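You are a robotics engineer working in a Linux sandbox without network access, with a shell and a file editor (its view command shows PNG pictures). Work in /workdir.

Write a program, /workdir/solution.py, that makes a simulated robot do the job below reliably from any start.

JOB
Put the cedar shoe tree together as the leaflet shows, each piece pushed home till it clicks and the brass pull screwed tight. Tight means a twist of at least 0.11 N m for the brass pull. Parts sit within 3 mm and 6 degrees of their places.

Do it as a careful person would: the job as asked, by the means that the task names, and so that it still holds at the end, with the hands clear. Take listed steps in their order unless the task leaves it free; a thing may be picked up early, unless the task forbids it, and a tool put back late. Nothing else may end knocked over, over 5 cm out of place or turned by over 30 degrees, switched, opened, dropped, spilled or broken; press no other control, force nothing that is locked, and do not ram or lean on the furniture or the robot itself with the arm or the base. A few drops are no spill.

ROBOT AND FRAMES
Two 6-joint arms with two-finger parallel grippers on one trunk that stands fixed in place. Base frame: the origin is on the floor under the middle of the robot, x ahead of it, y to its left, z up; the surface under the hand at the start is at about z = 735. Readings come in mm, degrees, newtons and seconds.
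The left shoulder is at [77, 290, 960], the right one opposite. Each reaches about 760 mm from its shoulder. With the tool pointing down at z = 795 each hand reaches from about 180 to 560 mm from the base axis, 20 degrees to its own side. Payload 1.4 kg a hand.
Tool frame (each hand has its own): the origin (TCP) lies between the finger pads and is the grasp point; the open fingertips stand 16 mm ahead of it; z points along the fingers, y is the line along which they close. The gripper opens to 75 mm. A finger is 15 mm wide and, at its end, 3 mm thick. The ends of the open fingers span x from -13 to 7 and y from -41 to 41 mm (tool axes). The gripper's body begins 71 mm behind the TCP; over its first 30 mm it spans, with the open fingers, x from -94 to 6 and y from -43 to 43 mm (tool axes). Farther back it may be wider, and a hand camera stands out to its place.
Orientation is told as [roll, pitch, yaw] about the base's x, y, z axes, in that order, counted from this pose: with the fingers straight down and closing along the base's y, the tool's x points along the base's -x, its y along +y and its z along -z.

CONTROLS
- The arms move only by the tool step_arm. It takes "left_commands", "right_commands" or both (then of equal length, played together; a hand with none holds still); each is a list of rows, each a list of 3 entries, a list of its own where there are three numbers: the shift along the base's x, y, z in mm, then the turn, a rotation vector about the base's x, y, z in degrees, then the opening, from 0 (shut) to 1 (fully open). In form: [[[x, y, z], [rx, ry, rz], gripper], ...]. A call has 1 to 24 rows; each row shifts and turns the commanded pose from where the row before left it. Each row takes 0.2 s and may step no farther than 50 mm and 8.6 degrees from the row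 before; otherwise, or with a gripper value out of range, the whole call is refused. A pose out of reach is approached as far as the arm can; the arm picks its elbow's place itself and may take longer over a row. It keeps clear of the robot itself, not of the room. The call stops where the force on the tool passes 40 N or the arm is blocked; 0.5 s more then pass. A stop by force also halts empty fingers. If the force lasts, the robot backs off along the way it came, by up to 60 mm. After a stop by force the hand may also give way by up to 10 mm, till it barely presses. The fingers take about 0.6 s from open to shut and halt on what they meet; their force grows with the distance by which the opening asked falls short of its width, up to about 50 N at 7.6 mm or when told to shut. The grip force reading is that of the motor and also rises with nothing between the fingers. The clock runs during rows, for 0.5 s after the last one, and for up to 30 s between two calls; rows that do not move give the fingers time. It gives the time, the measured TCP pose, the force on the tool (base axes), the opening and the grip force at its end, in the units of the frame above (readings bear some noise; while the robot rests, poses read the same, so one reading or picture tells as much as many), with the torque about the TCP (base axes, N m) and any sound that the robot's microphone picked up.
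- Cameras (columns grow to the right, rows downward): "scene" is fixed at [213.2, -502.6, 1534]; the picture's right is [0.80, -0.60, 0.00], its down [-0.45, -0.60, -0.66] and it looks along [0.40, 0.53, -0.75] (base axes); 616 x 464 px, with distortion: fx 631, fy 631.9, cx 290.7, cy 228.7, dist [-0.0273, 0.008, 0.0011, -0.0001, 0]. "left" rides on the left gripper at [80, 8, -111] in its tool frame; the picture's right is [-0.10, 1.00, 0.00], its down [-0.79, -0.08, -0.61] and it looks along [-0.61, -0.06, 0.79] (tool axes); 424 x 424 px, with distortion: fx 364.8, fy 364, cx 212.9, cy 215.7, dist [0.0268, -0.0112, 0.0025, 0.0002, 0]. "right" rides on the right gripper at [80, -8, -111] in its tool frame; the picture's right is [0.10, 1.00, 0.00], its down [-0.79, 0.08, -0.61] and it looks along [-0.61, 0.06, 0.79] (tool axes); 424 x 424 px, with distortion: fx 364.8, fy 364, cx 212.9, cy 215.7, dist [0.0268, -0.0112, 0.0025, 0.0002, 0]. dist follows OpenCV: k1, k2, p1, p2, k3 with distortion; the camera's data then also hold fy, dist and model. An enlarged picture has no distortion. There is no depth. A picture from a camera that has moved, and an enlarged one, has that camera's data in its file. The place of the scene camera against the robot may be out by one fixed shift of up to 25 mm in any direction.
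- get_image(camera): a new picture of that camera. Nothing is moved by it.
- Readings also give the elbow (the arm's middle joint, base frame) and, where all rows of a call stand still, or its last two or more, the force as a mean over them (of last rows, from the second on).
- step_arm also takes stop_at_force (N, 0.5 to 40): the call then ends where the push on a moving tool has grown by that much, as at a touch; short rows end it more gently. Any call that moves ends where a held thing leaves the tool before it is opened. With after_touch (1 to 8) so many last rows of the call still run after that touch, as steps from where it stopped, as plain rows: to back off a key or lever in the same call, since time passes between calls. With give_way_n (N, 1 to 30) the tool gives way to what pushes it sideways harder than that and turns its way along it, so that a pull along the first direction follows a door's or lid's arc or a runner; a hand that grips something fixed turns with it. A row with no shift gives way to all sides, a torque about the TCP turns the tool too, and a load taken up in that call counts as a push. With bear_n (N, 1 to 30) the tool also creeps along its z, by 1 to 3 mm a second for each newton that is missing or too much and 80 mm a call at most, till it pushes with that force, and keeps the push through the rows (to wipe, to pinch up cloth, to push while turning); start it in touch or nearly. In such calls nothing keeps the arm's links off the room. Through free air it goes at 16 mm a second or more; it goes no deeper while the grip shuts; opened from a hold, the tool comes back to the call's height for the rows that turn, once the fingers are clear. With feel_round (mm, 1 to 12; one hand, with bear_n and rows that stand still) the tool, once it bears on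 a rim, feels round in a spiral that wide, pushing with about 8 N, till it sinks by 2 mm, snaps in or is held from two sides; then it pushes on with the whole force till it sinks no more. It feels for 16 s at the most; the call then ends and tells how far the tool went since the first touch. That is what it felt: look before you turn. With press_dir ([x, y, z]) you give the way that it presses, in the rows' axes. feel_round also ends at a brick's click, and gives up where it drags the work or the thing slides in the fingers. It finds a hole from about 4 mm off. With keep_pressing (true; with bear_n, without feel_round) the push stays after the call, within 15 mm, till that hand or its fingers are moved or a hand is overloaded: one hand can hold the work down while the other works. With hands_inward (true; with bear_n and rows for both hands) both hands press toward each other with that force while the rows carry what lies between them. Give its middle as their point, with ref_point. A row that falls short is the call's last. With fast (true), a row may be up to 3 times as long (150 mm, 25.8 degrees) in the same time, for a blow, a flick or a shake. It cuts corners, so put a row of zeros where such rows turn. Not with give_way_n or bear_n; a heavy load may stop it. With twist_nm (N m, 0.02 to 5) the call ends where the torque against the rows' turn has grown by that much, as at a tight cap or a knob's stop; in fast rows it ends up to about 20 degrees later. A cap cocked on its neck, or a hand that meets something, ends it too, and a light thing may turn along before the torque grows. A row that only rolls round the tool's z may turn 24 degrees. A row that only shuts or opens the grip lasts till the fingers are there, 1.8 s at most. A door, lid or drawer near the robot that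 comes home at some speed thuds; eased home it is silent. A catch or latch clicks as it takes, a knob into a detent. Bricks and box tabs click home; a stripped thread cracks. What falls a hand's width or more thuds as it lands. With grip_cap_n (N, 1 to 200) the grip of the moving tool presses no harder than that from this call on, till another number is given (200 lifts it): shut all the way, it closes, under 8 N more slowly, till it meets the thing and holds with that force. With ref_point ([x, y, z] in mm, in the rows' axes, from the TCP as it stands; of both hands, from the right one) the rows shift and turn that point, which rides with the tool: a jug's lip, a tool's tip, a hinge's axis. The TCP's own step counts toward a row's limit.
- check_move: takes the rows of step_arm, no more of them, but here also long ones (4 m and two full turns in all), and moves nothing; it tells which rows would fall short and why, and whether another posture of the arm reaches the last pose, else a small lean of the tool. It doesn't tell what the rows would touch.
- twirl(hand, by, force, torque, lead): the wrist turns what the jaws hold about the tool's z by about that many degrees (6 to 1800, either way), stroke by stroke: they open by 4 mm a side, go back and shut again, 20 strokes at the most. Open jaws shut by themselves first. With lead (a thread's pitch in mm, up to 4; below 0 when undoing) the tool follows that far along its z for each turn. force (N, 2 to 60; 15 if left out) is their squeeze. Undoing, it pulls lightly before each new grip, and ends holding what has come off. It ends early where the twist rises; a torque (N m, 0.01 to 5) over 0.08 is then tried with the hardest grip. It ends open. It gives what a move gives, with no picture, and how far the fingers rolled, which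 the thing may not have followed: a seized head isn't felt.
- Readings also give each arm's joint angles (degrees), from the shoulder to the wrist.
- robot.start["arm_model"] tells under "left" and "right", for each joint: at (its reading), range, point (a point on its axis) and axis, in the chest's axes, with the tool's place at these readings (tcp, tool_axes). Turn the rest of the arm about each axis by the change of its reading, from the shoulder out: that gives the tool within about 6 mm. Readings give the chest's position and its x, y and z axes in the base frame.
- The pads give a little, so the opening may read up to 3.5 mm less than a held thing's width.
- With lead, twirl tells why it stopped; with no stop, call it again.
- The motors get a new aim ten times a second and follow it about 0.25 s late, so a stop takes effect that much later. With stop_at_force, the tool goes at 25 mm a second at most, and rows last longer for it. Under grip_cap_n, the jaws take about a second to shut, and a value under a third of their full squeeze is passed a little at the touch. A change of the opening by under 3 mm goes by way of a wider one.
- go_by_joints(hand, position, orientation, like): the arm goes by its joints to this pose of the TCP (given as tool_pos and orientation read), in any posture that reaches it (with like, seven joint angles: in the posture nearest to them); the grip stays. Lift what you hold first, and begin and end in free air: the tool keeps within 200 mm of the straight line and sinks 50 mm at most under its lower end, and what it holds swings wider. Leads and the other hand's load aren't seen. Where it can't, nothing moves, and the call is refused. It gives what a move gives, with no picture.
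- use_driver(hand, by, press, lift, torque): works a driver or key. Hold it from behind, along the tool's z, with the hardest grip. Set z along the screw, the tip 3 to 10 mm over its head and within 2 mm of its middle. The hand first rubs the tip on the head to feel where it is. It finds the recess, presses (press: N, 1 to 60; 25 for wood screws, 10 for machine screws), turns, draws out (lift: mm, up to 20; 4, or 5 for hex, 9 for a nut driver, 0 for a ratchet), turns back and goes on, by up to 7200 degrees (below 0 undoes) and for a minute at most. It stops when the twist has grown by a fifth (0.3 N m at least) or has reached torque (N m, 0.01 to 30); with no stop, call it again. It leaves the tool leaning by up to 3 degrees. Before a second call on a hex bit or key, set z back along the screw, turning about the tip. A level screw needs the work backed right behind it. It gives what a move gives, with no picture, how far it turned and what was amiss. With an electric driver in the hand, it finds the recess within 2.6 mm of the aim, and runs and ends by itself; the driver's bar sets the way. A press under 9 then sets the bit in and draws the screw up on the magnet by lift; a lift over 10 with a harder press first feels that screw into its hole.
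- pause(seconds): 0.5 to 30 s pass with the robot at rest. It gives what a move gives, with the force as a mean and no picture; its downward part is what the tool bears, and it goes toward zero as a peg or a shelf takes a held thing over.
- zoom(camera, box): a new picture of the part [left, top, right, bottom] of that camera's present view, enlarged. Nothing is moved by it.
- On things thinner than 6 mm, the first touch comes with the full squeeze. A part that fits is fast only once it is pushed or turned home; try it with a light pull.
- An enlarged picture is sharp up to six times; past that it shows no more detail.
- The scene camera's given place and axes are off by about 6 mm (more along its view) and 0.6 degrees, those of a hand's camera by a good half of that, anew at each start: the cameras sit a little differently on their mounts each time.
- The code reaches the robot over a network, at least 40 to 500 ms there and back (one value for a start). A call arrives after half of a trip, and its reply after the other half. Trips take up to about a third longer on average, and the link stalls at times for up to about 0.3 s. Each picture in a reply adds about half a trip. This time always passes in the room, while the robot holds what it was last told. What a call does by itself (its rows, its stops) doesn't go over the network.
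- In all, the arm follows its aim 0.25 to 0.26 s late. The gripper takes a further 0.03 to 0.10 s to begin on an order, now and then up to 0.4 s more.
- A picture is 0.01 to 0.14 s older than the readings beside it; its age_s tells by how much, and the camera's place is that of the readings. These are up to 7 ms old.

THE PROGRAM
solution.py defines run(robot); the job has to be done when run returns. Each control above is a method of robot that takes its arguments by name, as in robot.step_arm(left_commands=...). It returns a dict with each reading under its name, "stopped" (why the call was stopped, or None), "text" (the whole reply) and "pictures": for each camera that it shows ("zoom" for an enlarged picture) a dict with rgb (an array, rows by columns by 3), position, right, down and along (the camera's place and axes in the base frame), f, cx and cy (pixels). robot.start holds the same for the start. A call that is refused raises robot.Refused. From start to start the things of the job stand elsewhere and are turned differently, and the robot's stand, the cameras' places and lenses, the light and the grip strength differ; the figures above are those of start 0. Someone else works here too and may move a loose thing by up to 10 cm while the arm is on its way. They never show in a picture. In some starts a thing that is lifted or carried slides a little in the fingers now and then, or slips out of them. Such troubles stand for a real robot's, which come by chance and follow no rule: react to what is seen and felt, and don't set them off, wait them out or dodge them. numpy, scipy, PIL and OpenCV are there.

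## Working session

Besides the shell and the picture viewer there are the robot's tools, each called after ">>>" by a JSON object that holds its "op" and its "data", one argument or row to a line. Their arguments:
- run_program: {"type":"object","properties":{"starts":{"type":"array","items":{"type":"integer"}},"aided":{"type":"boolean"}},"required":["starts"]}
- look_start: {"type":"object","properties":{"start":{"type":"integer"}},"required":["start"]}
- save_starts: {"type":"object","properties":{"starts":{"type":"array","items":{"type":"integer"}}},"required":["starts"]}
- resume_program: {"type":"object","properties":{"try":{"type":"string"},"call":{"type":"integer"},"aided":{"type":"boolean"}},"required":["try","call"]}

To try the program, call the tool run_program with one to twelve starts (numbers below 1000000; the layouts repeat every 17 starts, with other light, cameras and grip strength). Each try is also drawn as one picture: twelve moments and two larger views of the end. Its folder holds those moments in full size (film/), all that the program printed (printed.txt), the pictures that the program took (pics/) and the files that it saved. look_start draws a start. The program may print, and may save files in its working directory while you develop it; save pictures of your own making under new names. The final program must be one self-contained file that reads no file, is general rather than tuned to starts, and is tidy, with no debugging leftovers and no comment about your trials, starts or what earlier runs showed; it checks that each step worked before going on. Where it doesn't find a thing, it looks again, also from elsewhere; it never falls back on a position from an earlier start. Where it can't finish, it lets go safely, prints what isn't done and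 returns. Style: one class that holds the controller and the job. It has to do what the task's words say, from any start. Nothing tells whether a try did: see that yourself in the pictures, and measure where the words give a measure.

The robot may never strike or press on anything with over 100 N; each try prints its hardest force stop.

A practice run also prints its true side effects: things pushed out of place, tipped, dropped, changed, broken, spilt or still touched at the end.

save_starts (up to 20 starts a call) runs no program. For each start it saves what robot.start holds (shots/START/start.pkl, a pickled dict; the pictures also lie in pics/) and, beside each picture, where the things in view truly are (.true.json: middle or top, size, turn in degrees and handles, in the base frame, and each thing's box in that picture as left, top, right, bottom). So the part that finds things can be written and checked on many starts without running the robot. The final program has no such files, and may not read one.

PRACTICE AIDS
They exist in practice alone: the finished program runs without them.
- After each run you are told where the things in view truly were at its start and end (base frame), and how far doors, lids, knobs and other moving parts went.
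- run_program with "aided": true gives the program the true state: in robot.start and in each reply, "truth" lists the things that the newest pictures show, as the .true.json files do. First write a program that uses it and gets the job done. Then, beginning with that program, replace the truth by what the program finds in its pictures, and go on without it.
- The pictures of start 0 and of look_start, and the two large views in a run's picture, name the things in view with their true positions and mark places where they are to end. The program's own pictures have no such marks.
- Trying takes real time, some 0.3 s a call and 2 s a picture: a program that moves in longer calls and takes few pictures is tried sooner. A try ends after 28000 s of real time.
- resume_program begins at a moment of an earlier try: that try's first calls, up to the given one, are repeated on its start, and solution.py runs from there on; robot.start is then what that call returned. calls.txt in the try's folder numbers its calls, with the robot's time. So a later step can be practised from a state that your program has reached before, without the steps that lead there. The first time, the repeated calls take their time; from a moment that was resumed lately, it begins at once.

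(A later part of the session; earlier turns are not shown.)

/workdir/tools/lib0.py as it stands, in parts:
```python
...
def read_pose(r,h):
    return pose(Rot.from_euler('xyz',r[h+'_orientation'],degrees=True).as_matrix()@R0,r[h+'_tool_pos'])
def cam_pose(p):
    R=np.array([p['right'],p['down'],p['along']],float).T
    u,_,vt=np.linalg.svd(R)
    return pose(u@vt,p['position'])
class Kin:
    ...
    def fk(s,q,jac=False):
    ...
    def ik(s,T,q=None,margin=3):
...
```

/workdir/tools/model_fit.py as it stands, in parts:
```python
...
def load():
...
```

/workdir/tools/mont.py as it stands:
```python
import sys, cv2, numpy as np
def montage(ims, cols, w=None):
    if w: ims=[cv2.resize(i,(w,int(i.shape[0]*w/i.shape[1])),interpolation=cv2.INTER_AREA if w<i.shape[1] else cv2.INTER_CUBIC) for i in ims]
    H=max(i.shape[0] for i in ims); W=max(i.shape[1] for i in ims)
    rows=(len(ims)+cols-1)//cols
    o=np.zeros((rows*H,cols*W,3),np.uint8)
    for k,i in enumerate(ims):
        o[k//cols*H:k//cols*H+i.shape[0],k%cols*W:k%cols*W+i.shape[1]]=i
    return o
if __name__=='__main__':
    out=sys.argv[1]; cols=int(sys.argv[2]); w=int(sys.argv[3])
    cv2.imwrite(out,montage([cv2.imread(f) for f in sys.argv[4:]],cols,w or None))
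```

```bash
cd /workdir && head -c 7000 runs/007_start6/printed.txt; cat > scratch/kp.py <<'E'
import sys; sys.path.insert(0,'tools')
from lib0 import *
np.set_printoptions(suppress=True,linewidth=200,precision=2)
st=pickle.load(open('shots/6/start.pkl','rb')); K=Kin(st,'right'); D=pickle.load(open('runs/007_start6/log.pkl','rb'))
X=[];Y=[]
for cmd,r in D:
    P=read_pose(r,'right'); q,_=K.ik(P,np.array(r['right_joint angles'])[K.k]); qc,_=K.ik(cmd,q); F,J,_=K.fk(q,True)
    tau=J[:3].T@r['right_force']*180/np.pi/1000+J[3:].T@r['right_ft_torque']
    print(q,qc-q,tau); X.append(qc-q);Y.append(-tau)
X=np.array(X);Y=np.array(Y)
for i in range(6):
    p=np.polyfit(X[:,i],Y[:,i],1); print(i,p,p[0]*57.3,(Y[:,i]-np.polyval(p,X[:,i])).std())
E
python3 scratch/kp.py
```

```text
(array([2. , 0.5, 2.6]), array([ 0. , -0.1, -0. ])) [-0.1, 0.4, 0.8] [0.01, 0.01, 0.0] None
(array([ 2. , -0. ,  1.6]), array([-0.1,  0.1, -0.1])) [0.4, 0.5, 1.7] [-0.01, 0.03, -0.01] None
(array([ 2.2, -0.1,  1.5]), array([-0.1,  0. ,  0. ])) [-0.5, 0.0, 0.6] [-0.01, 0.04, -0.01] None
(array([ 1.8, -0. ,  1.8]), array([-0.1,  0.1,  0. ])) [-0.3, -0.6, -0.2] [-0.01, 0.01, 0.04] None
(array([1.9, 0.2, 1.6]), array([-0.1,  0.1, -0.1])) [-0.4, 0.1, 1.2] [-0.02, 0.02, -0.02] None
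(array([1.9, 0.2, 6.9]), array([-0.1,  0.1, -0.1])) [-1.7, -2.2, 10.3] [-0.08, 0.06, 0.04] None
(array([ 1.6,  0.9, 12.7]), array([ 0.4,  0.4, -0.6])) [-4.6, -6.3, 21.4] [-0.02, 0.04, 0.1] None
(array([ 0.9,  0.3, 17.1]), array([ 0.3,  0.9, -1.1])) [-4.8, -10.0, 31.2] [-0.06, 0.0, 0.11] None
(array([-4.3,  0.2, 17.6]), array([ 1. ,  2.2, -1.6])) [-7.5, -10.8, 31.2] [-0.03, -0.1, 0.06] None
(array([ 7.3,  0.5, 18.1]), array([ 1.3,  0.1, -1.7])) [-3.7, -11.5, 31.2] [0.02, 0.06, 0.09] None
(array([ 0.7, -5. , 17.4]), array([-0.2,  0.9, -2.2])) [-7.2, -13.3, 32.2] [0.04, -0.08, 0.12] None
(array([ 1.9,  6.1, 18.1]), array([ 1.7,  0.8, -1.2])) [-4.4, -6.3, 25.5] [-0.06, 0.01, 0.02] None
(array([ 2. ,  0.8, 18.5]), array([ 1.5,  0.9, -2.4])) [-4.7, -9.7, 28.2] [0.02, 0.03, 0.07] None
(array([ 2. ,  0.4, 18. ]), array([ 1.3,  1.6, -1.7])) [-3.3, -11.6, 30.8] [0.04, 0.09, 0.04] None
t: 22.7
left_tool_pos: [250.1, 332.8, 1000.5]
left_orientation: [0.3, -0.5, 0.1]
left_force: [1.5, -0.6, -0.1]
left_mean force: [0.78, -0.08, 0.32]
left_ft_torque: [0.02, -0.03, 0.0]
left_finger_gap: 75.0
left_grip_force: 0.0
left_joint angles: [-7.8, -8.1, 0.0, 107.4, 80.3, 90.2, -7.8]
left_elbow: [42.9, 298.2, 1221.0]
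right_tool_pos: [282.0, -149.6, 746.0]
right_orientation: [2.0, -31.2, 84.3]
right_force: [-3.3, -11.6, 30.8]
right_mean force: [-4.11, -12.38, 31.79]
right_ft_torque: [0.04, 0.09, 0.04]
right_finger_gap: 1.4
right_grip_force: 2.5
right_joint angles: [24.5, 20.4, 0.0, 146.6, -2.1, 62.3, -56.6]
right_elbow: [162.1, -254.1, 1207.0]
right joints allow a turn about the tool's z of: [190.0, -60.0]
chest position: [-0.3, -0.1, 959.9]
chest axes: [[1.0, 0.0, 0.0004], [0.0, 1.0, 0.0001], [-0.0004, -0.0001, 1.0]]
(array([ 4.2, -0.5,  0.2]), array([ 0.5,  0.1, -0.1])) [-1.0, 1.0, 0.0] [-0.01, 0.02, 0.0] None
(array([ 2.2, -0.6,  0.2]), array([0.4, 0.3, 0.1])) [-0.8, -0.3, 1.1] [0.02, 0.03, 0.03] None
(array([ 2.4, -0.7,  2.8]), array([0.4, 0.2, 0.1])) [0.7, 0.3, 0.6] [-0.01, 0.05, 0.04] None
(array([ 1.6, -0.1,  7.2]), array([ 0.4,  0.3, -0. ])) [0.4, -0.2, 1.3] [-0.03, 0.02, 0.03] None
(array([ 1.6, -0.2, 13.2]), array([ 0.4,  0.3, -0. ])) [-1.1, -0.8, 1.2] [-0.01, 0.0, 0.01] None
(array([ 1.6, -0.2, 19.1]), array([ 0.4,  0.3, -0. ])) [1.0, -0.6, 0.4] [-0.04, 0.03, 0.01] None
(array([ 1.6, -0.2, 25.1]), array([ 0.4,  0.3, -0. ])) [-0.7, 0.3, 1.2] [0.01, 0.02, 0.02] None
(array([ 1.5, -0.2, 31.1]), array([ 0.4,  0.3, -0. ])) [0.8, -0.2, 0.4] [-0.04, 0.05, 0.05] None
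(array([ 1.5, -0.2, 37.1]), array([ 0.4,  0.3, -0. ])) [-0.2, -0.1, -0.1] [-0.01, -0.03, 0.03] None
(array([-0.3,  0.2, 36. ]), array([ 0.4,  0.2, -0. ])) [-0.3, -0.6, 0.3] [-0.03, -0.03, -0.01] None
(array([ 8. , -0.2, 35.7]), array([ 0.2,  0.3, -0. ])) [1.4, 0.6, -1.3] [-0.01, 0.01, 0.05] None
(array([ 6.3, -1.1, 35.5]), array([ 0.5,  0.2, -0. ])) [-1.6, -1.1, 1.1] [-0.02, -0.02, -0.02] None
(array([ 4.8, -0. , 34.1]), array([ 0. ,  0.5, -0.1])) [-0.2, 1.2, -0.8] [-0.01, 0.02, 0.01] None
(array([ 7.4, -0.1, 35.8]), array([-0.1,  0.1, -0.2])) [-0.1, -0.8, -0.2] [0.0, -0.03, -0.02] None
(array([ 8.2,  1.7, 35.6]), array([ 0.3, -0.2,  0.3])) [0.7, -1.3, 0.8] [0.04, 0.01, 0.01] None
t: 43.5
left_tool_pos: [249.5, 332.7, 1000.1]
left_orientation: [0.2, -0.4, 0.1]
left_force: [0.5, 0.2, -0.3]
left_mean force: [0.72, -0.32, 0.49]
left_ft_torque: [0.02, -0.03, 0.03]
left_finger_gap: 75.0
left_grip_force: 0.1
left_joint angles: [-7.8, -8.1, 0.0, 107.5, 80.3, 90.2, -7.8]
left_elbow: [42.9, 298.2, 1221.0]
right_tool_pos: [288.2, -148.3, 757.6]
right_orientation: [0.3, -10.2, 7.2]
right_force: [0.7, -1.3, 0.8]
right_mean force: [0.24, 0.24, 0.26]
right_ft_torque: [0.04, 0.01, 0.01]
right_finger_gap: 1.0
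right_grip_force: 0.1
right_joint angles: [32.2, 22.7, 0.0, 134.0, 14.0, 94.0, 24.7]
right_elbow: [163.1, -235.1, 1203.0]
right joints allow a turn about the tool's z of: [90.0, -150.0]
chest position: [-0.0, 0.0, 959.9]
chest axes: [[1.0, 0.0, 0.0], [0.0, 1.0, 0.0], [0.0, 0.0, 1.0]]
{'stopped': None, 'text': 'right hand would fall short: row 1 (row 1: joint 4 at its end (1 is at the shoulder); short by 125.0 mm and 0.0 degrees; no clear posture reaches the last pose from here; it does with the tool turned by [24.0, -17.0, 4.0] degrees about the base axes)', 'right hand would fall short': 'row 1 (row 1: joint 4 at its end (1 is at the shoulder); short by 125.0 mm and 0.0 degrees; no clear posture reaches the last pose from here; it does with the tool turned by [24.0, -17.0, 4.0] degrees about the base axes)', 'truth': [{'name': 'cedar toe block', 'centre': [499.0, -49.0, 761.0], 'size': [52.0, 53.0, 118.0], 'yaw': -168.0, 'tilt': 90, 'foot_top_z': [735.0, 787.0]}, {'name': 'cedar side wing', 'centre': [484.0, -184.0, 759.0], 'size': [49.0, 104.0, 25.0], 'yaw': -12.0, 'tilt': 90, 'foot_top_z': [735.0, 784.0]}, {'name': 'brass tube', 'centre': [361.0, 142.0, 753.0], 'size': [9.0, 9.0, 107.0], 'yaw': 142.0, 'tilt': 90, 'foot_top_z': [748.0, 758.0]}, {'name': 'brass tube', 'centre': [392.0, 117.0, 753.0], 'size': [9.0, 9.0, 107.0], 'yaw': 142.0, 'tilt': 90, 'foot_top_z': [748.0, 758.0]}, {'name': 'cedar heel block', 'centre': [517.0, 211.0, 760.0], 'size': [50.0, 53.0, 59.0], 'yaw': 32.0, 'tilt': 90, 'foot_top_z': [735.0, 785.0]}, {'name': 'brass pull', 'centre': [580.0, 14.0, 749.0], 'size': [25.0, 25.0, 29.0], 'yaw': 82.0, 'tilt': 0, 'foot_top_z': [735.0, 764.0]}, {'name': 'pivot pin', 'centre': [380.0, 328.0, 759.0], 'size': [18.0, 18.0, 40.0], 'yaw': 180.0, 'tilt': 0, 'foot_top_z':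 [739.0, 779.0]}, {'name': 'last pin', 'centre': [380.0, 380.0, 773.0], 'size': [28.0, 28.0, 68.0], 'yaw': 180.0, 'tilt': 0, 'foot_top_z': [739.0, 807.0]}, {'name': 'pin block', 'centre': [380.0, 380.0, 749.0], 'size': [150.0, 44.0, 28.0], 'yaw': -90.0, 'tilt': 0, 'foot_top_z': [735.0, 763.0]}, {'name': 'knurled nut', 'centre': [455.0, 375.0, 744.0], 'size': [28.0, 28.0, 18.0], 'yaw': 180.0, 'tilt': 0, 'foot_top_z': [735.0, 753.0]}, {'name': 'height ring', 'centre': [455.0, 435.0, 741.0], 'size': [36.0, 36.0, 12.0], 'yaw': 180.0, 'tilt': 0, 'foot_top_z': [735.0, 747.0]}, {'name': 'tube rest', 'centre': [377.0, 129.0, 744.0], 'size': [85.0, 70.0, 18.0], 'yaw': -128.0, 'tilt': 0, 'foot_top_z': [735.0, 753.0]}, {'name': 'tie bar', 'centre': [517.0, 375.0, 740.0], 'size': [148.0, 20.0, 10.0], 'yaw': -88.0, 'tilt': 0, 'foot_top_z': [735.0, 745.0]}], 'pictures': {}}
[ 25.46  13.6  144.9    7.47  63.2  -61.18] [ 0.06  0.33  0.54 -0.79 -0.03  0.02] [ 0.1  -0.21 -0.18 -0.04 -0.11  0.01]
[ 25.37  15.34 145.11   5.77  63.2  -61.28] [ 0.16  0.05  0.64 -0.86 -0.03  0.13] [ 0.04 -0.5  -0.52 -0.17 -0.11  0.01]
[ 25.35  16.82 145.42   3.94  63.22 -61.37] [ 0.18  0.06  0.6  -0.79 -0.05  0.21] [ 0.06 -0.02  0.14  0.13 -0.07  0.05]
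[ 25.38  18.25 145.64   2.38  63.18 -61.38] [ 0.14  0.16  0.61 -0.98 -0.01  0.22] [-0.05  0.17  0.29  0.15  0.07 -0.02]
[ 25.42  19.84 145.84   0.52  63.21 -61.23] [ 0.11  0.13  0.6  -0.87 -0.04  0.07] [ 0.06 -0.2  -0.01  0.06 -0.08  0.05]
[ 25.42  20.02 145.86   0.31  63.21 -61.23] [ 0.11  1.54  0.73 -2.43 -0.04  0.08] [-0.19 -1.91 -0.36  0.3  -0.18  0.07]
[ 25.24  20.14 145.97  -0.1   62.73 -60.61] [ 0.29  3.03  0.73 -3.74  0.45 -0.54] [-0.6  -3.74 -0.1   0.88 -0.35  0.14]
[ 25.12  20.6  145.87  -0.15  62.68 -60.15] [ 0.41  4.21  0.9  -5.38  0.49 -0.99] [-1.38 -5.74 -0.72  0.97 -0.18  0.13]
[ 24.31  21.1  144.88   1.27  61.5  -60.28] [ 0.63  4.34  0.48 -5.73  1.53 -1.51] [-1.21 -5.27  0.47  1.62 -0.34  0.27]
[ 24.83  19.95 147.16  -2.24  62.27 -59.66] [ 1.32  4.24  1.01 -4.37  1.05 -0.81] [-1.9  -5.82 -0.98  0.71 -0.01  0.1 ]
[ 25.7   20.34 146.08  -0.69  63.54 -58.52] [ 1.09  4.74  0.24 -5.27 -0.06 -1.26] [-1.73 -5.33  0.65  1.64  0.06  0.17]
[ 24.17  20.44 146.29  -0.8   61.28 -60.82] [ 0.07  4.12  0.9  -4.26  1.59 -1.73] [-0.72 -4.78 -0.8   0.65 -0.52  0.19]
[ 24.3   20.66 145.46   0.81  61.07 -62.72] [ 1.01  4.49  0.29 -4.05  1.37 -1.95] [-1.38 -5.11 -0.44  1.01 -0.26  0.19]
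[ 24.52  20.33 146.52  -1.92  62.29 -56.62] [ 1.26  4.17  1.23 -5.85  1.71 -1.02] [-2.04 -5.79 -1.04  0.72  0.01  0.16]
[ 32.24  19.65 134.33  16.57  93.33  22.1 ] [ 0.83 -0.36  0.6  -0.02  0.56  0.63] [ 0.37  0.08  0.16  0.1  -0.23  0.05]
[ 32.46  20.71 134.84  15.23  93.35  22.13] [ 0.6  -0.23  0.41 -0.18  0.54  0.59] [ 0.08 -0.09  0.21  0.22 -0.08 -0.03]
[ 32.44  21.35 135.07  14.27  93.39  22.11] [ 0.62  0.35  0.46 -0.71  0.5   0.61] [ 0.   -0.25 -0.38 -0.14 -0.01 -0.03]
[ 32.61  21.68 135.13  13.99  93.39  22.38] [ 0.47  1.27  0.64 -1.91  0.5   0.36] [-0.07 -0.33 -0.26 -0.02  0.07 -0.05]
[ 32.59  21.67 135.14  13.98  93.39  22.36] [ 0.48  2.54  0.83 -3.38  0.51  0.38] [-0.   -0.02  0.43  0.34  0.01 -0.04]
[ 32.59  21.69 135.15  13.96  93.39  22.36] [ 0.48  3.82  1.   -4.82  0.51  0.38] [-0.27 -0.16 -0.25 -0.08  0.19 -0.05]
[ 32.59  21.69 135.15  13.96  93.39  22.36] [ 0.48  5.13  1.13 -6.27  0.51  0.38] [ 0.19 -0.2   0.02  0.12 -0.14  0.  ]
[ 32.6   21.68 135.17  13.95  93.39  22.37] [ 0.47  6.48  1.21 -7.7   0.51  0.37] [-0.11 -0.15 -0.25 -0.07  0.1  -0.07]
[ 32.6   21.68 135.17  13.95  93.39  22.37] [ 0.47  7.84  1.27 -9.12  0.51  0.37] [ 0.04  0.05  0.09  0.03  0.02 -0.04]
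[ 32.24  22.41 134.37  13.9   93.37  22.  ] [ 0.18  7.72  0.79 -8.45  0.42  0.08] [-0.1   0.03  0.2   0.13  0.1  -0.02]
[ 32.58  22.11 134.98  13.83  93.44  22.35] [ 1.18  6.81  2.7  -9.61  0.56  1.06] [-0.03  0.03 -0.46 -0.36  0.05 -0.04]
[ 32.91  22.95 133.66  14.07  93.39  22.67] [ 1.18  6.98  1.91 -8.72  0.67  1.07] [-0.02  0.11  0.69  0.47  0.03 -0.02]
[ 31.34  22.49 134.97  13.66  93.36  21.15] [ 0.69  6.64  2.3  -9.34  0.37  0.56] [ 0.31  0.13 -0.06 -0.09 -0.19  0.04]
[ 32.41  22.77 133.85  14.08  93.4   19.32] [ 0.8   6.77  2.57 -9.43  0.04  0.59] [-0.19  0.13  0.23  0.1   0.12 -0.01]
[ 32.23  22.75 133.93  13.93  94.02  24.65] [ 0.7   6.75  2.52 -8.9   0.33  0.92] [-0.39 -0.2  -0.09  0.01  0.2  -0.06]
0 [ 0.87 -0.11] 49.947834266358065 0.5904251621301877
1 [0.08 1.26] 4.716928449233685 2.2925100991074876
2 [0.02 0.1 ] 0.9498030950689772 0.43966611036663805
3 [ 0.  -0.3] 0.24097304715202303 0.4989484949177559
4 [ 0.13 -0.  ] 7.5774432000508405 0.15242469105550333
5 [ 0.1  -0.04] 5.6508486328267065 0.03941859795155793
```

View /workdir/runs/007_start6/film.png

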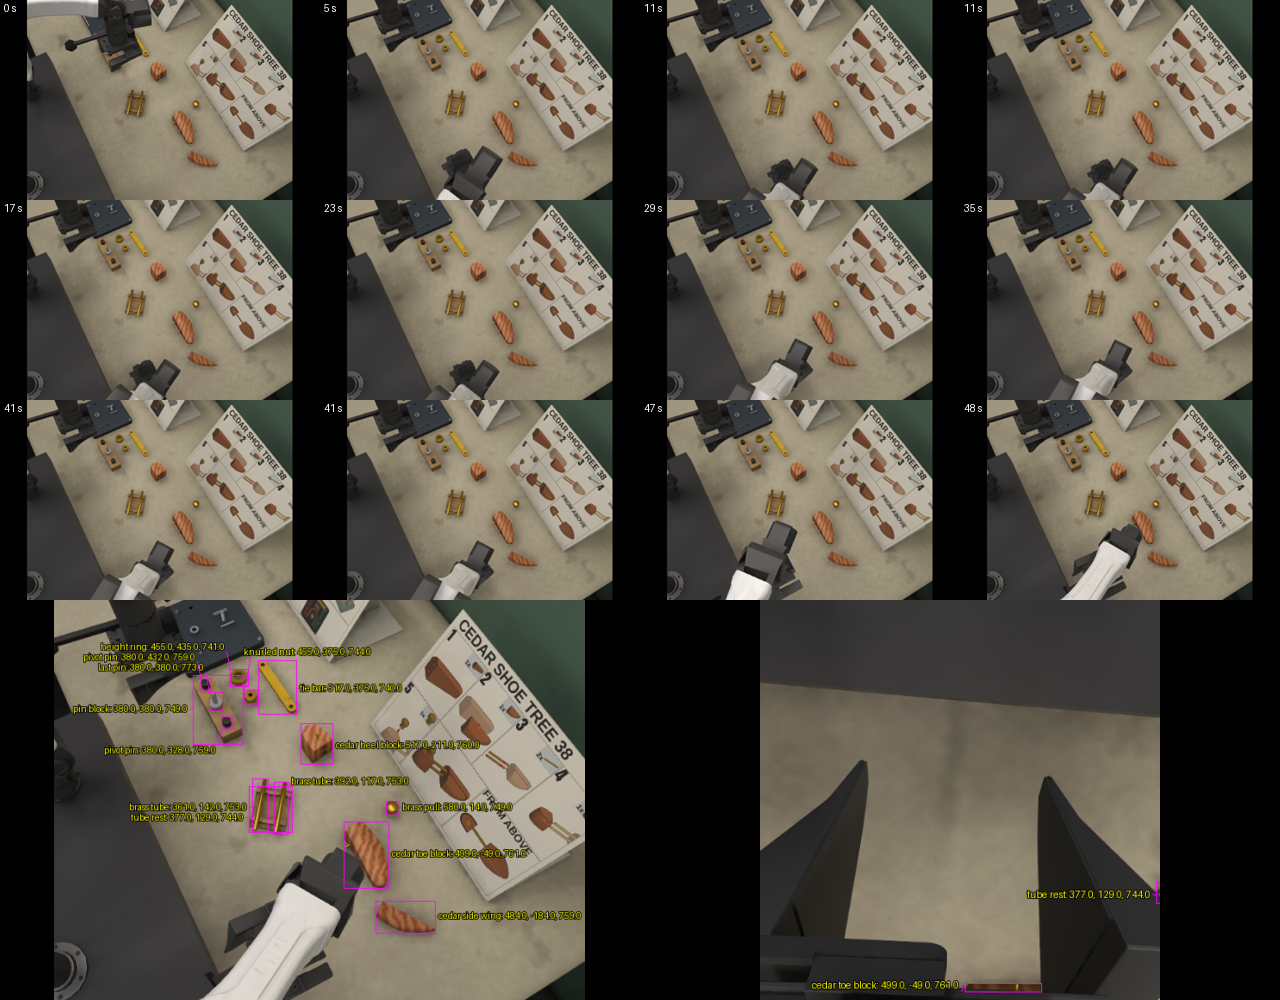

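```bash
cd /workdir && ls runs/007_start6/pics; python3 - <<'E'
import sys,json; sys.path.insert(0,'tools')
from lib0 import *
import glob
for f in sorted(glob.glob('runs/007_start6/pics/0[1-9]*_right.json')):
    p=json.load(open(f)); im=cv2.imread(f[:-4]+'png'); C=cam_pose(p) if 'right' in p else None
    print(f,{k:v for k,v in p.items()})
    for col in(20,200,400):
        g=im[:,col,1].astype(float); r=np.argmax(np.diff(cv2.GaussianBlur(g[:200,None],(0,0),1.5)[:,0]))
        d=C[:3,:3]@[(col-p['cx'])/p['f'],(r-p['cy'])/p['f'],1]; print(col,r,(C[:3,3]+d*(735-C[2,3])/d[2]).round())
E
python3 tools/mont.py scratch/a.png 4 460 shots/{0,1,2,3,4,5,7,8,9,10,13,16}/pics/000_scene.png
```

```text
000_left.json
000_left.png
000_right.json
000_right.png
000_scene.json
000_scene.png
045_right.json
045_right.png
047_right.json
047_right.png
runs/007_start6/pics/045_right.json {'position': [128.5, -159.0, 1100.9], 'right': [-0.0978, 0.9951, -0.0121], 'down': [0.7876, 0.0848, 0.6103], 'along': [0.6083, 0.0502, -0.7921], 'f': 364.8, 'cx': 212.9, 'cy': 215.7, 'fy': 364.0, 'dist': [0.0268, -0.0112, 0.0025, 0.0002, 0], 'model': 'radial', 'age_s': 0.13}
20 93 [ 274. -345.  735.]
200 5 [ 179. -170.  735.]
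400 191 [349.  83. 735.]
runs/007_start6/pics/047_right.json {'position': [180.5, -158.8, 1068.8], 'right': [-0.0872, 0.9955, 0.0368], 'down': [0.9723, 0.077, 0.2205], 'along': [0.2167, 0.0549, -0.9747], 'f': 364.8, 'cx': 212.9, 'cy': 215.7, 'fy': 364.0, 'dist': [0.0268, -0.0112, 0.0025, 0.0002, 0], 'model': 'radial', 'age_s': 0.131}
20 89 [ 157. -314.  735.]
200 105 [ 156. -160.  735.]
400 122 [155.  21. 735.]
```

View /workdir/scratch/a.png

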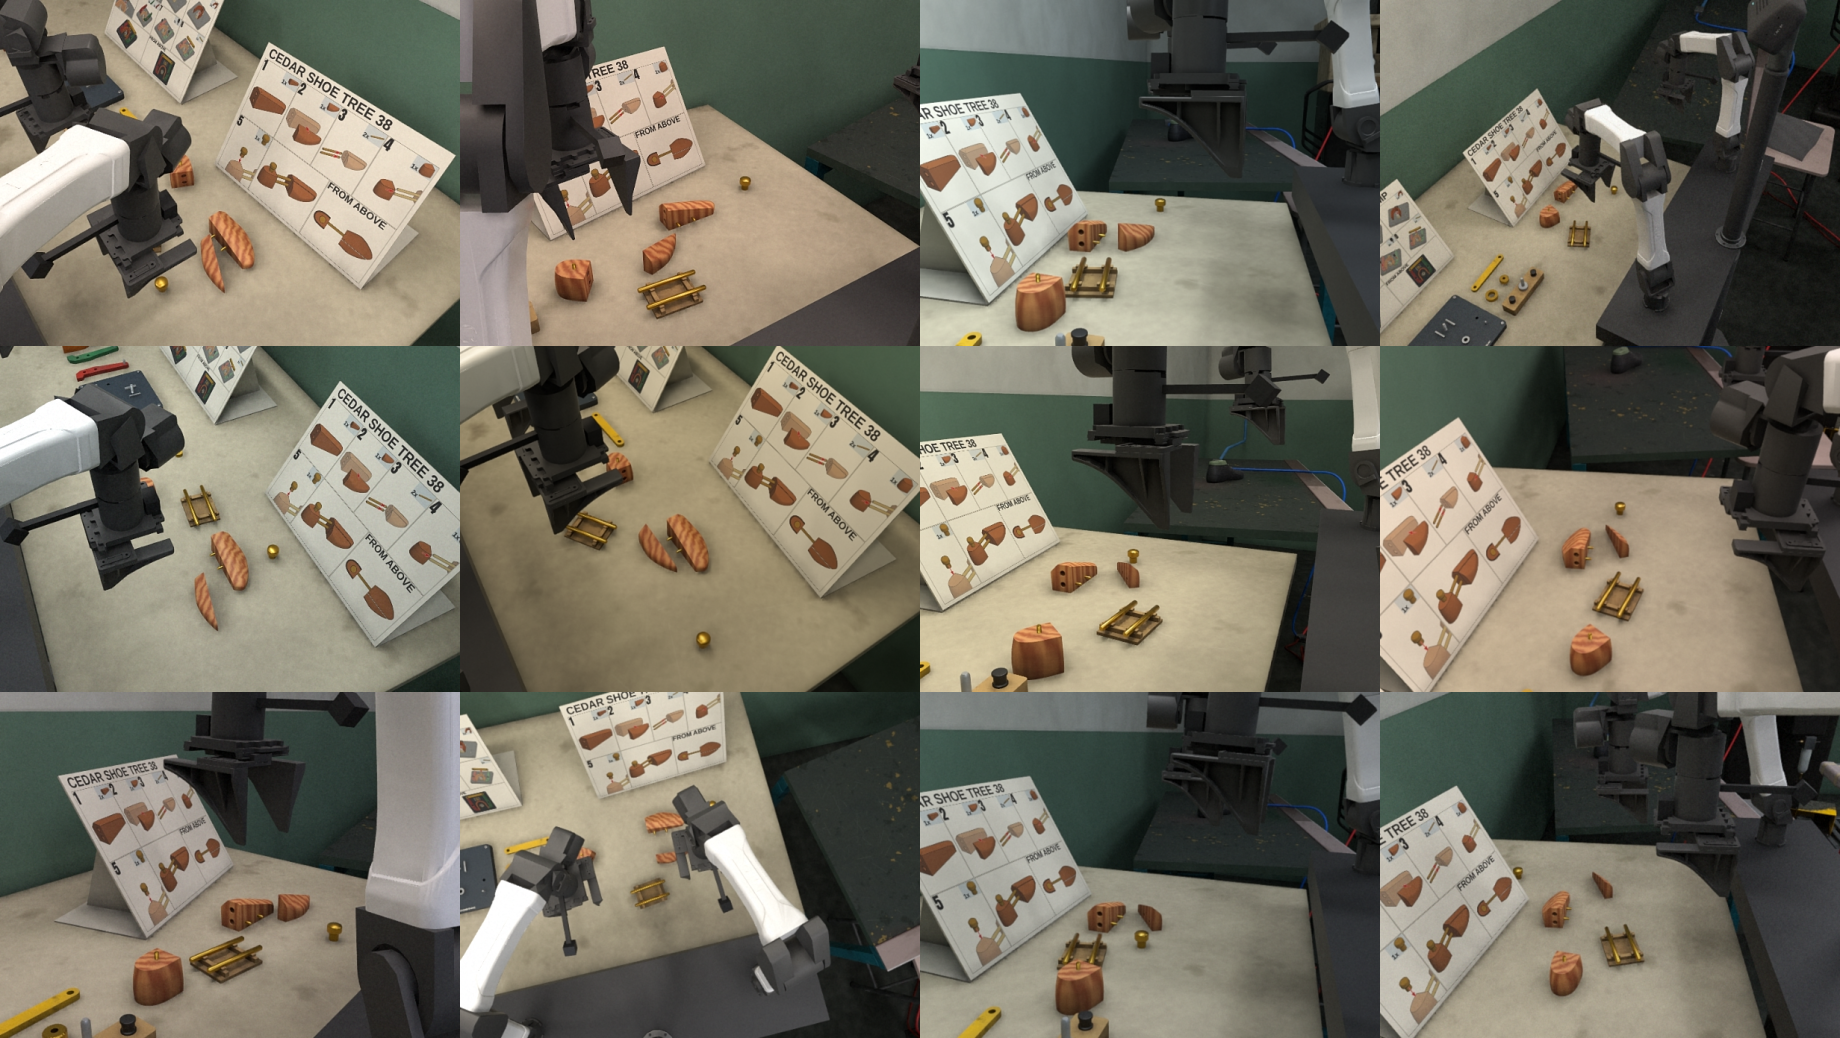

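```bash
cd /workdir && mkdir -p src && cat > tools/export_shapes.py <<'E'
import pickle,numpy as np,textwrap
from scipy.spatial import ConvexHull
def prune(V,tol):
    V=V[ConvexHull(V).vertices]
    while True:
        best=None
        for i in range(len(V)):
            e=ConvexHull(np.delete(V,i,0)).equations; d=(V0@e[:,:3].T+e[:,3]).max()
            if best is None or d<best[0]: best=(d,i)
        if best[0]>tol: return V
        V=np.delete(V,best[1],0)
import sys
M=pickle.load(open(sys.argv[1] if len(sys.argv)>1 else 'scratch/fit3.pkl','rb'))[4]
out=''
for k in M:
    V0=M[k][0]; V=prune(V0,0.1); V=V[np.lexsort((V[:,2],V[:,0].round(-1)))]
    print(k,len(V0),len(V))
    s=' '.join('%g,%g,%g'%tuple(np.round(v,1)+0.) for v in V)
    out+='%s_CORNERS = """\n%s"""\n'%(k.upper(),textwrap.fill(s,99))
    e=ConvexHull(V0).equations
    def span(x,z):
        d=-(e[:,0]*x+e[:,2]*z+e[:,3]); hi=(d/e[:,1])[e[:,1]>1e-6].min(); lo=(d/e[:,1])[e[:,1]<-1e-6].max(); return '%6.1f..%5.1f'%(lo,hi) if hi>lo else ' '*13
    for x in (range(1,118,8) if k!='heel' else range(-1,-60,-7)): print('%4d'%x,' | '.join(span(x,z) for z in(1,6,12,18,24,30,36,42,48)))
open('src/shapes.txt','w').write(out); print(out)
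E
python3 tools/export_shapes.py
```

```text
toe 72 51
   1  -15.0.. 24.1 |  -15.0.. 24.5 |  -15.0.. 25.0 |  -15.0.. 25.4 |  -15.0.. 25.9 |  -15.0.. 26.4 |  -15.0.. 25.9 |  -15.0.. 20.0 |  -15.0.. 14.2
   9  -15.0.. 27.0 |  -15.0.. 27.4 |  -15.0.. 27.9 |  -15.0.. 28.4 |  -15.0.. 28.7 |  -15.0.. 28.4 |  -15.0.. 24.7 |  -15.0.. 18.9 |  -15.0.. 12.6
  17  -15.0.. 30.0 |  -15.0.. 30.4 |  -15.0.. 30.8 |  -15.0.. 31.0 |  -15.0.. 30.9 |  -15.0.. 29.4 |  -15.0.. 23.6 |  -15.0.. 17.6 |  -11.1..  9.2
  25  -15.0.. 32.9 |  -15.0.. 33.3 |  -15.0.. 33.3 |  -15.0.. 33.3 |  -15.0.. 32.8 |  -15.0.. 28.3 |  -15.0.. 22.3 |  -15.0.. 14.9 |   -3.8..  5.7
  33  -15.0.. 35.5 |  -15.0.. 35.6 |  -15.0.. 35.6 |  -15.0.. 35.3 |  -15.0.. 33.0 |  -15.0.. 27.0 |  -15.0.. 20.1 |  -14.3.. 11.5 |              
  41  -15.0.. 37.5 |  -15.0.. 37.4 |  -15.0.. 37.3 |  -15.0.. 36.5 |  -15.0.. 31.7 |  -15.0.. 25.0 |  -15.0.. 17.2 |   -6.9..  7.8 |              
  49  -15.0.. 38.0 |  -15.0.. 38.1 |  -15.0.. 38.1 |  -15.0.. 36.1 |  -15.0.. 29.9 |  -15.0.. 22.4 |  -15.0.. 13.8 |               |              
  57  -15.0.. 37.8 |  -15.0.. 37.7 |  -15.0.. 37.5 |  -15.0.. 34.8 |  -15.0.. 27.5 |  -15.0.. 19.5 |   -9.8..  9.7 |               |              
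  65  -15.0.. 36.1 |  -15.0.. 36.0 |  -15.0.. 35.7 |  -15.0.. 32.4 |  -15.0.. 24.7 |  -15.0.. 15.9 |   -1.4..  4.0 |               |              
  73  -15.0.. 33.9 |  -15.0.. 33.7 |  -15.0.. 33.5 |  -15.0.. 29.8 |  -15.0.. 21.8 |  -12.6.. 11.5 |               |               |              
  81  -15.0.. 31.0 |  -15.0.. 30.7 |  -15.0.. 30.4 |  -15.0.. 26.5 |  -15.0.. 17.9 |   -4.2..  5.9 |               |               |              
  89  -15.0.. 27.1 |  -15.0.. 27.0 |  -15.0.. 26.7 |  -15.0.. 22.8 |  -15.0.. 13.4 |               |               |               |              
  97  -15.0.. 22.7 |  -15.0.. 22.6 |  -15.0.. 22.4 |  -15.0.. 18.6 |   -7.0..  7.7 |               |               |               |              
 105  -15.0.. 17.2 |  -15.0.. 17.1 |  -15.0.. 17.0 |  -13.6.. 13.6 |               |               |               |               |              
 113   -8.1..  6.6 |   -9.4..  9.8 |   -9.0.. 10.2 |   -6.7..  6.6 |               |               |               |               |              
wing 67 54
   1  -35.4..-16.0 |  -35.5..-16.0 |  -35.7..-16.0 |  -35.9..-16.0 |  -35.2..-16.0 |  -34.4..-16.0 |  -30.3..-16.0 |  -23.4..-16.0 |  -16.5..-16.0
   9  -36.9..-16.0 |  -37.1..-16.0 |  -37.2..-16.0 |  -37.1..-16.0 |  -36.5..-16.0 |  -34.6..-16.0 |  -29.0..-16.0 |  -21.7..-16.0 |              
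  17  -38.4..-16.0 |  -38.5..-16.0 |  -38.6..-16.0 |  -38.3..-16.0 |  -37.4..-16.0 |  -34.6..-16.0 |  -26.9..-16.0 |  -18.9..-16.0 |              
  25  -39.8..-16.0 |  -39.9..-16.0 |  -40.0..-16.0 |  -39.5..-16.0 |  -37.4..-16.0 |  -32.0..-16.0 |  -24.0..-16.0 |               |              
  33  -40.7..-16.0 |  -40.8..-16.0 |  -41.0..-16.0 |  -39.9..-16.0 |  -36.5..-16.0 |  -28.9..-16.0 |  -20.8..-16.0 |               |              
  41  -40.8..-16.0 |  -40.9..-16.0 |  -40.8..-16.0 |  -38.8..-16.0 |  -33.7..-16.0 |  -25.6..-16.0 |  -17.5..-16.0 |               |              
  49  -39.9..-16.0 |  -39.9..-16.0 |  -39.6..-16.0 |  -36.7..-16.0 |  -30.4..-16.0 |  -22.4..-16.0 |               |               |              
  57  -38.1..-16.0 |  -38.0..-16.0 |  -37.4..-16.0 |  -34.2..-16.0 |  -27.2..-16.0 |  -19.1..-16.0 |               |               |              
  65  -35.8..-16.0 |  -35.7..-16.0 |  -35.0..-16.0 |  -31.6..-16.0 |  -23.9..-16.0 |               |               |               |              
  73  -32.9..-16.0 |  -32.9..-16.0 |  -32.2..-16.0 |  -28.6..-16.0 |  -20.6..-16.0 |               |               |               |              
  81  -29.7..-16.0 |  -29.7..-16.0 |  -29.0..-16.0 |  -25.3..-16.0 |  -17.1..-16.0 |               |               |               |              
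  89  -25.8..-16.0 |  -25.8..-16.0 |  -25.2..-16.0 |  -21.6..-16.0 |               |               |               |               |              
  97  -21.1..-16.0 |  -20.9..-16.0 |  -20.6..-16.0 |  -17.3..-16.0 |               |               |               |               |              
 105               |               |               |               |               |               |               |               |              
 113               |               |               |               |               |               |               |               |              
heel 102 95
  -1  -26.1.. 24.0 |  -26.4.. 24.4 |  -26.7.. 24.7 |  -26.8.. 24.7 |  -26.5.. 24.3 |  -25.9.. 23.9 |  -25.1.. 23.2 |  -24.1.. 22.5 |  -22.9.. 21.7
  -8  -26.0.. 24.7 |  -26.4.. 25.2 |  -26.6.. 25.5 |  -26.7.. 25.4 |  -26.4.. 25.0 |  -25.8.. 24.5 |  -24.9.. 23.8 |  -23.9.. 23.1 |  -22.8.. 22.3
 -15  -25.8.. 25.4 |  -26.2.. 26.0 |  -26.6.. 26.2 |  -26.6.. 26.1 |  -26.2.. 25.7 |  -25.6.. 25.2 |  -24.7.. 24.3 |  -23.8.. 23.5 |  -22.7.. 22.6
 -22  -25.4.. 25.5 |  -25.8.. 25.9 |  -26.1.. 26.2 |  -26.2.. 26.2 |  -25.8.. 25.8 |  -25.2.. 25.2 |  -24.5.. 24.4 |  -23.5.. 23.5 |  -22.3.. 22.5
 -29  -24.7.. 25.0 |  -25.1.. 25.6 |  -25.4.. 25.9 |  -25.5.. 25.8 |  -25.1.. 25.5 |  -24.5.. 24.9 |  -23.8.. 24.1 |  -22.8.. 23.1 |  -21.5.. 21.9
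 -36  -23.6.. 23.9 |  -24.0.. 24.2 |  -24.2.. 24.4 |  -24.1.. 24.4 |  -23.9.. 24.3 |  -23.4.. 23.9 |  -22.6.. 23.2 |  -21.6.. 22.1 |  -20.2.. 20.7
 -43  -21.2.. 21.7 |  -21.5.. 21.8 |  -21.8.. 22.0 |  -21.9.. 22.1 |  -21.6.. 22.0 |  -21.1.. 21.6 |  -20.1.. 20.5 |  -19.0.. 19.4 |  -17.7.. 18.1
 -50  -16.9.. 17.3 |  -17.3.. 17.6 |  -17.7.. 18.0 |  -17.8.. 18.2 |  -17.3.. 17.8 |  -16.7.. 17.1 |  -15.8.. 16.0 |  -14.5.. 14.6 |  -12.8.. 13.1
 -57   -7.5..  7.8 |   -8.6..  9.6 |   -8.9..  9.8 |   -8.7..  9.2 |   -8.1..  8.4 |   -6.7..  7.3 |   -3.3..  3.5 |               |              
TOE_CORNERS = """
0,23.7,0 0,-15,0 0,26.1,31.1 0,25.7,36.4 0,-15,51.9 0,10.5,52 15.8,3.2,52.2 30.9,35,0 26.4,1.1,49.2
42.6,37.8,0 35.2,36.3,13.4 44.2,36.6,18.6 35.5,35.8,19.6 46.6,38.3,12.5 55.7,38.1,0 57.7,37.4,12.5
56.5,35,18 59.9,-15,33.5 69.8,35.1,0 70.9,34.3,12.3 70.6,30.9,17.8 82.5,30.5,0 84.1,29.2,12.3
84.5,24.3,19.1 93.9,24.7,0 102.4,19.3,0 96.3,22.9,12.7 102.7,-15,18.5 97,17.5,19.5 95.4,-15,22
96.6,3.7,25.9 109.5,13.6,0 113.5,3.9,0 114.7,-5.6,0 107.1,-15,0 114.7,-7.8,5.2 106.7,-15,10.5
111,-11.3,11.7 113,10.2,12.9 105.7,16.4,14.3 106.2,-15,14.7 111.7,-10,16.1 114.3,5.1,18.3
107.4,11,19.2 112.6,-6,19.3 112.9,-0.8,20.6 106.7,2.1,22.9 117.9,-2.2,5.1 117.7,4.3,7.5
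115.8,-5.4,16 117.5,-0.5,16.6"""
WING_CORNERS = """
0,-35.2,0 0,-16,0 0,-35.7,18.8 0,-34.3,30.1 0,-32.4,34.4 0,-16,48.6 12.5,-37.6,0 11.5,-16,45.7
23.5,-39.5,0 20.9,-39.4,13.4 18.1,-38.2,21 19.9,-35.3,29 23.3,-16,42.4 33,-40.7,0 30.4,-40.9,12.2
28,-39.8,18.9 29.2,-36.1,25.8 41.4,-40.7,0 39.5,-41.2,11.5 38.6,-39.9,17.3 38.8,-36,22.9 48.5,-40,0
49.1,-40,10.6 49.1,-38.4,15.8 48.9,-34.9,20.5 49.5,-16,34.6 56.4,-38.3,0 59.3,-37.4,9.8
59.1,-36,14.5 67.5,-35,0 69.6,-34.1,9.2 68.8,-33.4,13.5 68.9,-30.1,18.2 78.8,-30.7,0 79,-30.6,8.4
77.9,-30.2,12.7 78,-26.6,18 88.3,-26.1,0 93.7,-23,6.8 87.1,-26.9,7.5 86.5,-26.5,12.5
94.3,-22.3,12.7 93.3,-20.7,16.9 86.1,-23.4,17.7 90.7,-16,21.8 95.9,-21.8,0 100.6,-18.7,0
104.4,-16,0 104.2,-16,9.4 100.2,-18.6,11.9 103.6,-16,14 99.1,-18.4,15.6 101.4,-16,16.7
96.7,-16,19.5"""
HEEL_CORNERS = """
-57.3,6.8,0 -58.3,0,0 -57.1,-7.1,0 -57.8,8.7,8 -58.9,1.6,8 -58.6,-6.1,8 -55.9,-10.8,8 -55.1,12.3,28
-57.7,6.2,28 -58.6,0.4,28 -58,-4.8,28 -56,-10.1,28 -55.8,6.3,39 -57.3,0,39 -55.5,-7.1,39
-49.9,17.3,0 -54.4,12.6,0 -53.6,-13.3,0 -48.3,-18.3,0 -46.9,20.1,8 -52.5,15.8,8 -52.8,-15.2,8
-46.3,-20.2,8 -45,21.3,17 -49.5,18.7,17 -53.6,14.9,17 -53.9,-14.3,17 -49,-18.7,17 -50.1,17.4,28
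-51.3,-16.1,28 -49.5,15.9,39 -53.9,11.7,39 -52.1,-13.1,39 -49.2,-16.1,39 -45.5,16.4,50
-50.4,12.2,50 -53.3,7.1,50 -54.7,-0.1,50 -53.1,-7.5,50 -49.4,-12.8,50 -45,-16.3,50 -42.6,21.9,0
-42.1,-21.6,0 -35.5,-23.6,0 -38.2,23.9,8 -36.4,-24.1,8 -39.3,23.6,17 -44.7,-21.3,17 -39.5,-23.4,17
-36.4,24,28 -43.9,21.5,28 -43.8,-21.2,28 -35.1,-23.9,28 -36.1,22.8,39 -43.7,19.7,39 -45,-18.7,39
-37.6,-21.9,39 -40.1,19.2,50 -40.3,-18.6,50 -34.2,24.3,0 -25.9,-25.1,0 -27.2,26,8 -25.5,-25.7,8
-31.1,25.7,17 -30.6,-25.4,17 -27.2,25.4,28 -25,-25.3,28 -26.6,24,39 -26.1,-23.9,39 -33,21,50
-34.2,-20.3,50 -25.3,-21.6,50 -25,25.4,0 -18.8,26.5,17 -17,-26.7,17 -15.5,25.5,28 -23.8,22.1,50
-13.6,25.3,0 -13.6,-25.8,0 -14.3,26.2,8 -13.6,-26.5,8 -13.5,-25.9,28 -11.8,22.3,50 -13.5,-22.3,50
0,23.8,0 0,-26,0 0,24.4,8 0,-26.6,8 0,24.7,17 0,-26.9,17 0,24,28 0,-26.2,28 0,-24.7,39 0,21.4,50
0,-22.6,50"""
/workdir/tools/export_shapes.py:22: RuntimeWarning: divide by zero encountered in divide
  d=-(e[:,0]*x+e[:,2]*z+e[:,3]); hi=(d/e[:,1])[e[:,1]>1e-6].min(); lo=(d/e[:,1])[e[:,1]<-1e-6].max(); return '%6.1f..%5.1f'%(lo,hi) if hi>lo else ' '*13
```

```bash
cd /workdir && head -c 1200 runs/006_start6/calls.txt; echo; python3 - <<'E'
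import pickle
log=pickle.load(open('runs/004_start6/log.pkl','rb'))
for e in log[:2]: print(e['box'],{k:v for k,v in e['pic'].items() if k!='rgb'})
E
python3 tools/mont.py scratch/a.png 4 460 $(ls runs/004_start6/pics/*_right.png runs/004_start6/pics/*_left.png | grep -v 000_ | head -16)
```

```text
1 1.6 s step_arm
2 3.4 s step_arm
3 4.8 s step_arm
4 5.0 s get_image
5 6.6 s step_arm
6 6.8 s get_image
7 6.9 s get_image
8 8.4 s step_arm
9 8.5 s get_image
10 10.0 s step_arm
11 10.1 s get_image
12 10.3 s get_image
13 11.8 s step_arm
14 11.9 s get_image
15 13.6 s step_arm
16 13.7 s get_image
17 13.9 s get_image
18 16.2 s step_arm
19 17.6 s step_arm
20 17.7 s get_image
21 18.6 s step_arm
22 18.7 s get_image
23 19.6 s step_arm
24 19.7 s get_image
25 20.6 s step_arm
26 20.7 s get_image
27 21.6 s step_arm
28 21.7 s get_image
29 22.6 s step_arm
30 22.7 s get_image
31 23.6 s step_arm
32 23.7 s get_image
33 24.6 s step_arm
34 24.7 s get_image
35 25.6 s step_arm
36 25.7 s get_image
37 26.6 s step_arm
38 26.7 s get_image
39 27.6 s step_arm
40 27.7 s get_image
41 28.6 s step_arm
42 28.7 s get_image
43 29.5 s step_arm
44 29.6 s get_image
45 30.5 s step_arm
46 30.6 s get_image
47 31.5 s step_arm
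48 31.6 s get_image
49 32.5 s step_arm
50 32.6 s get_image
51 33.5 s step_arm
52 33.6 s get_image
53 34.5 s step_arm
54 34.6 s get_image
55 35.5 s step_arm
56 35.6 s get_image
57 36.5 s step_arm
58 36.6 s get_image
59 37.5 s step_arm
60 37.6 s get_image
61 38.5 s step_arm
62 38.6 s get_image
63 39.5 s
None {'position': array([495.2, -71. , 999.5]), 'right': array([0.9637, 0.2638, 0.0418]), 'down': array([ 0.2478, -0.9414,  0.2288]), 'along': array([ 0.0998, -0.2102, -0.9726]), 'f': 364.8, 'cx': 212.9, 'cy': 215.7, 'fy': 364.0, 'dist': array([ 0.0268, -0.0112,  0.0025,  0.0002,  0.    ]), 'model': 'radial', 'age_s': 0.099}
[102, 0, 322, 220] {'position': array([495.2, -71. , 999.5]), 'right': array([0.9637, 0.2638, 0.0418]), 'down': array([ 0.2478, -0.9414,  0.2288]), 'along': array([ 0.0998, -0.2102, -0.9726]), 'f': 703.9, 'cx': 213.7, 'cy': 415.6, 'age_s': 0.112}
```

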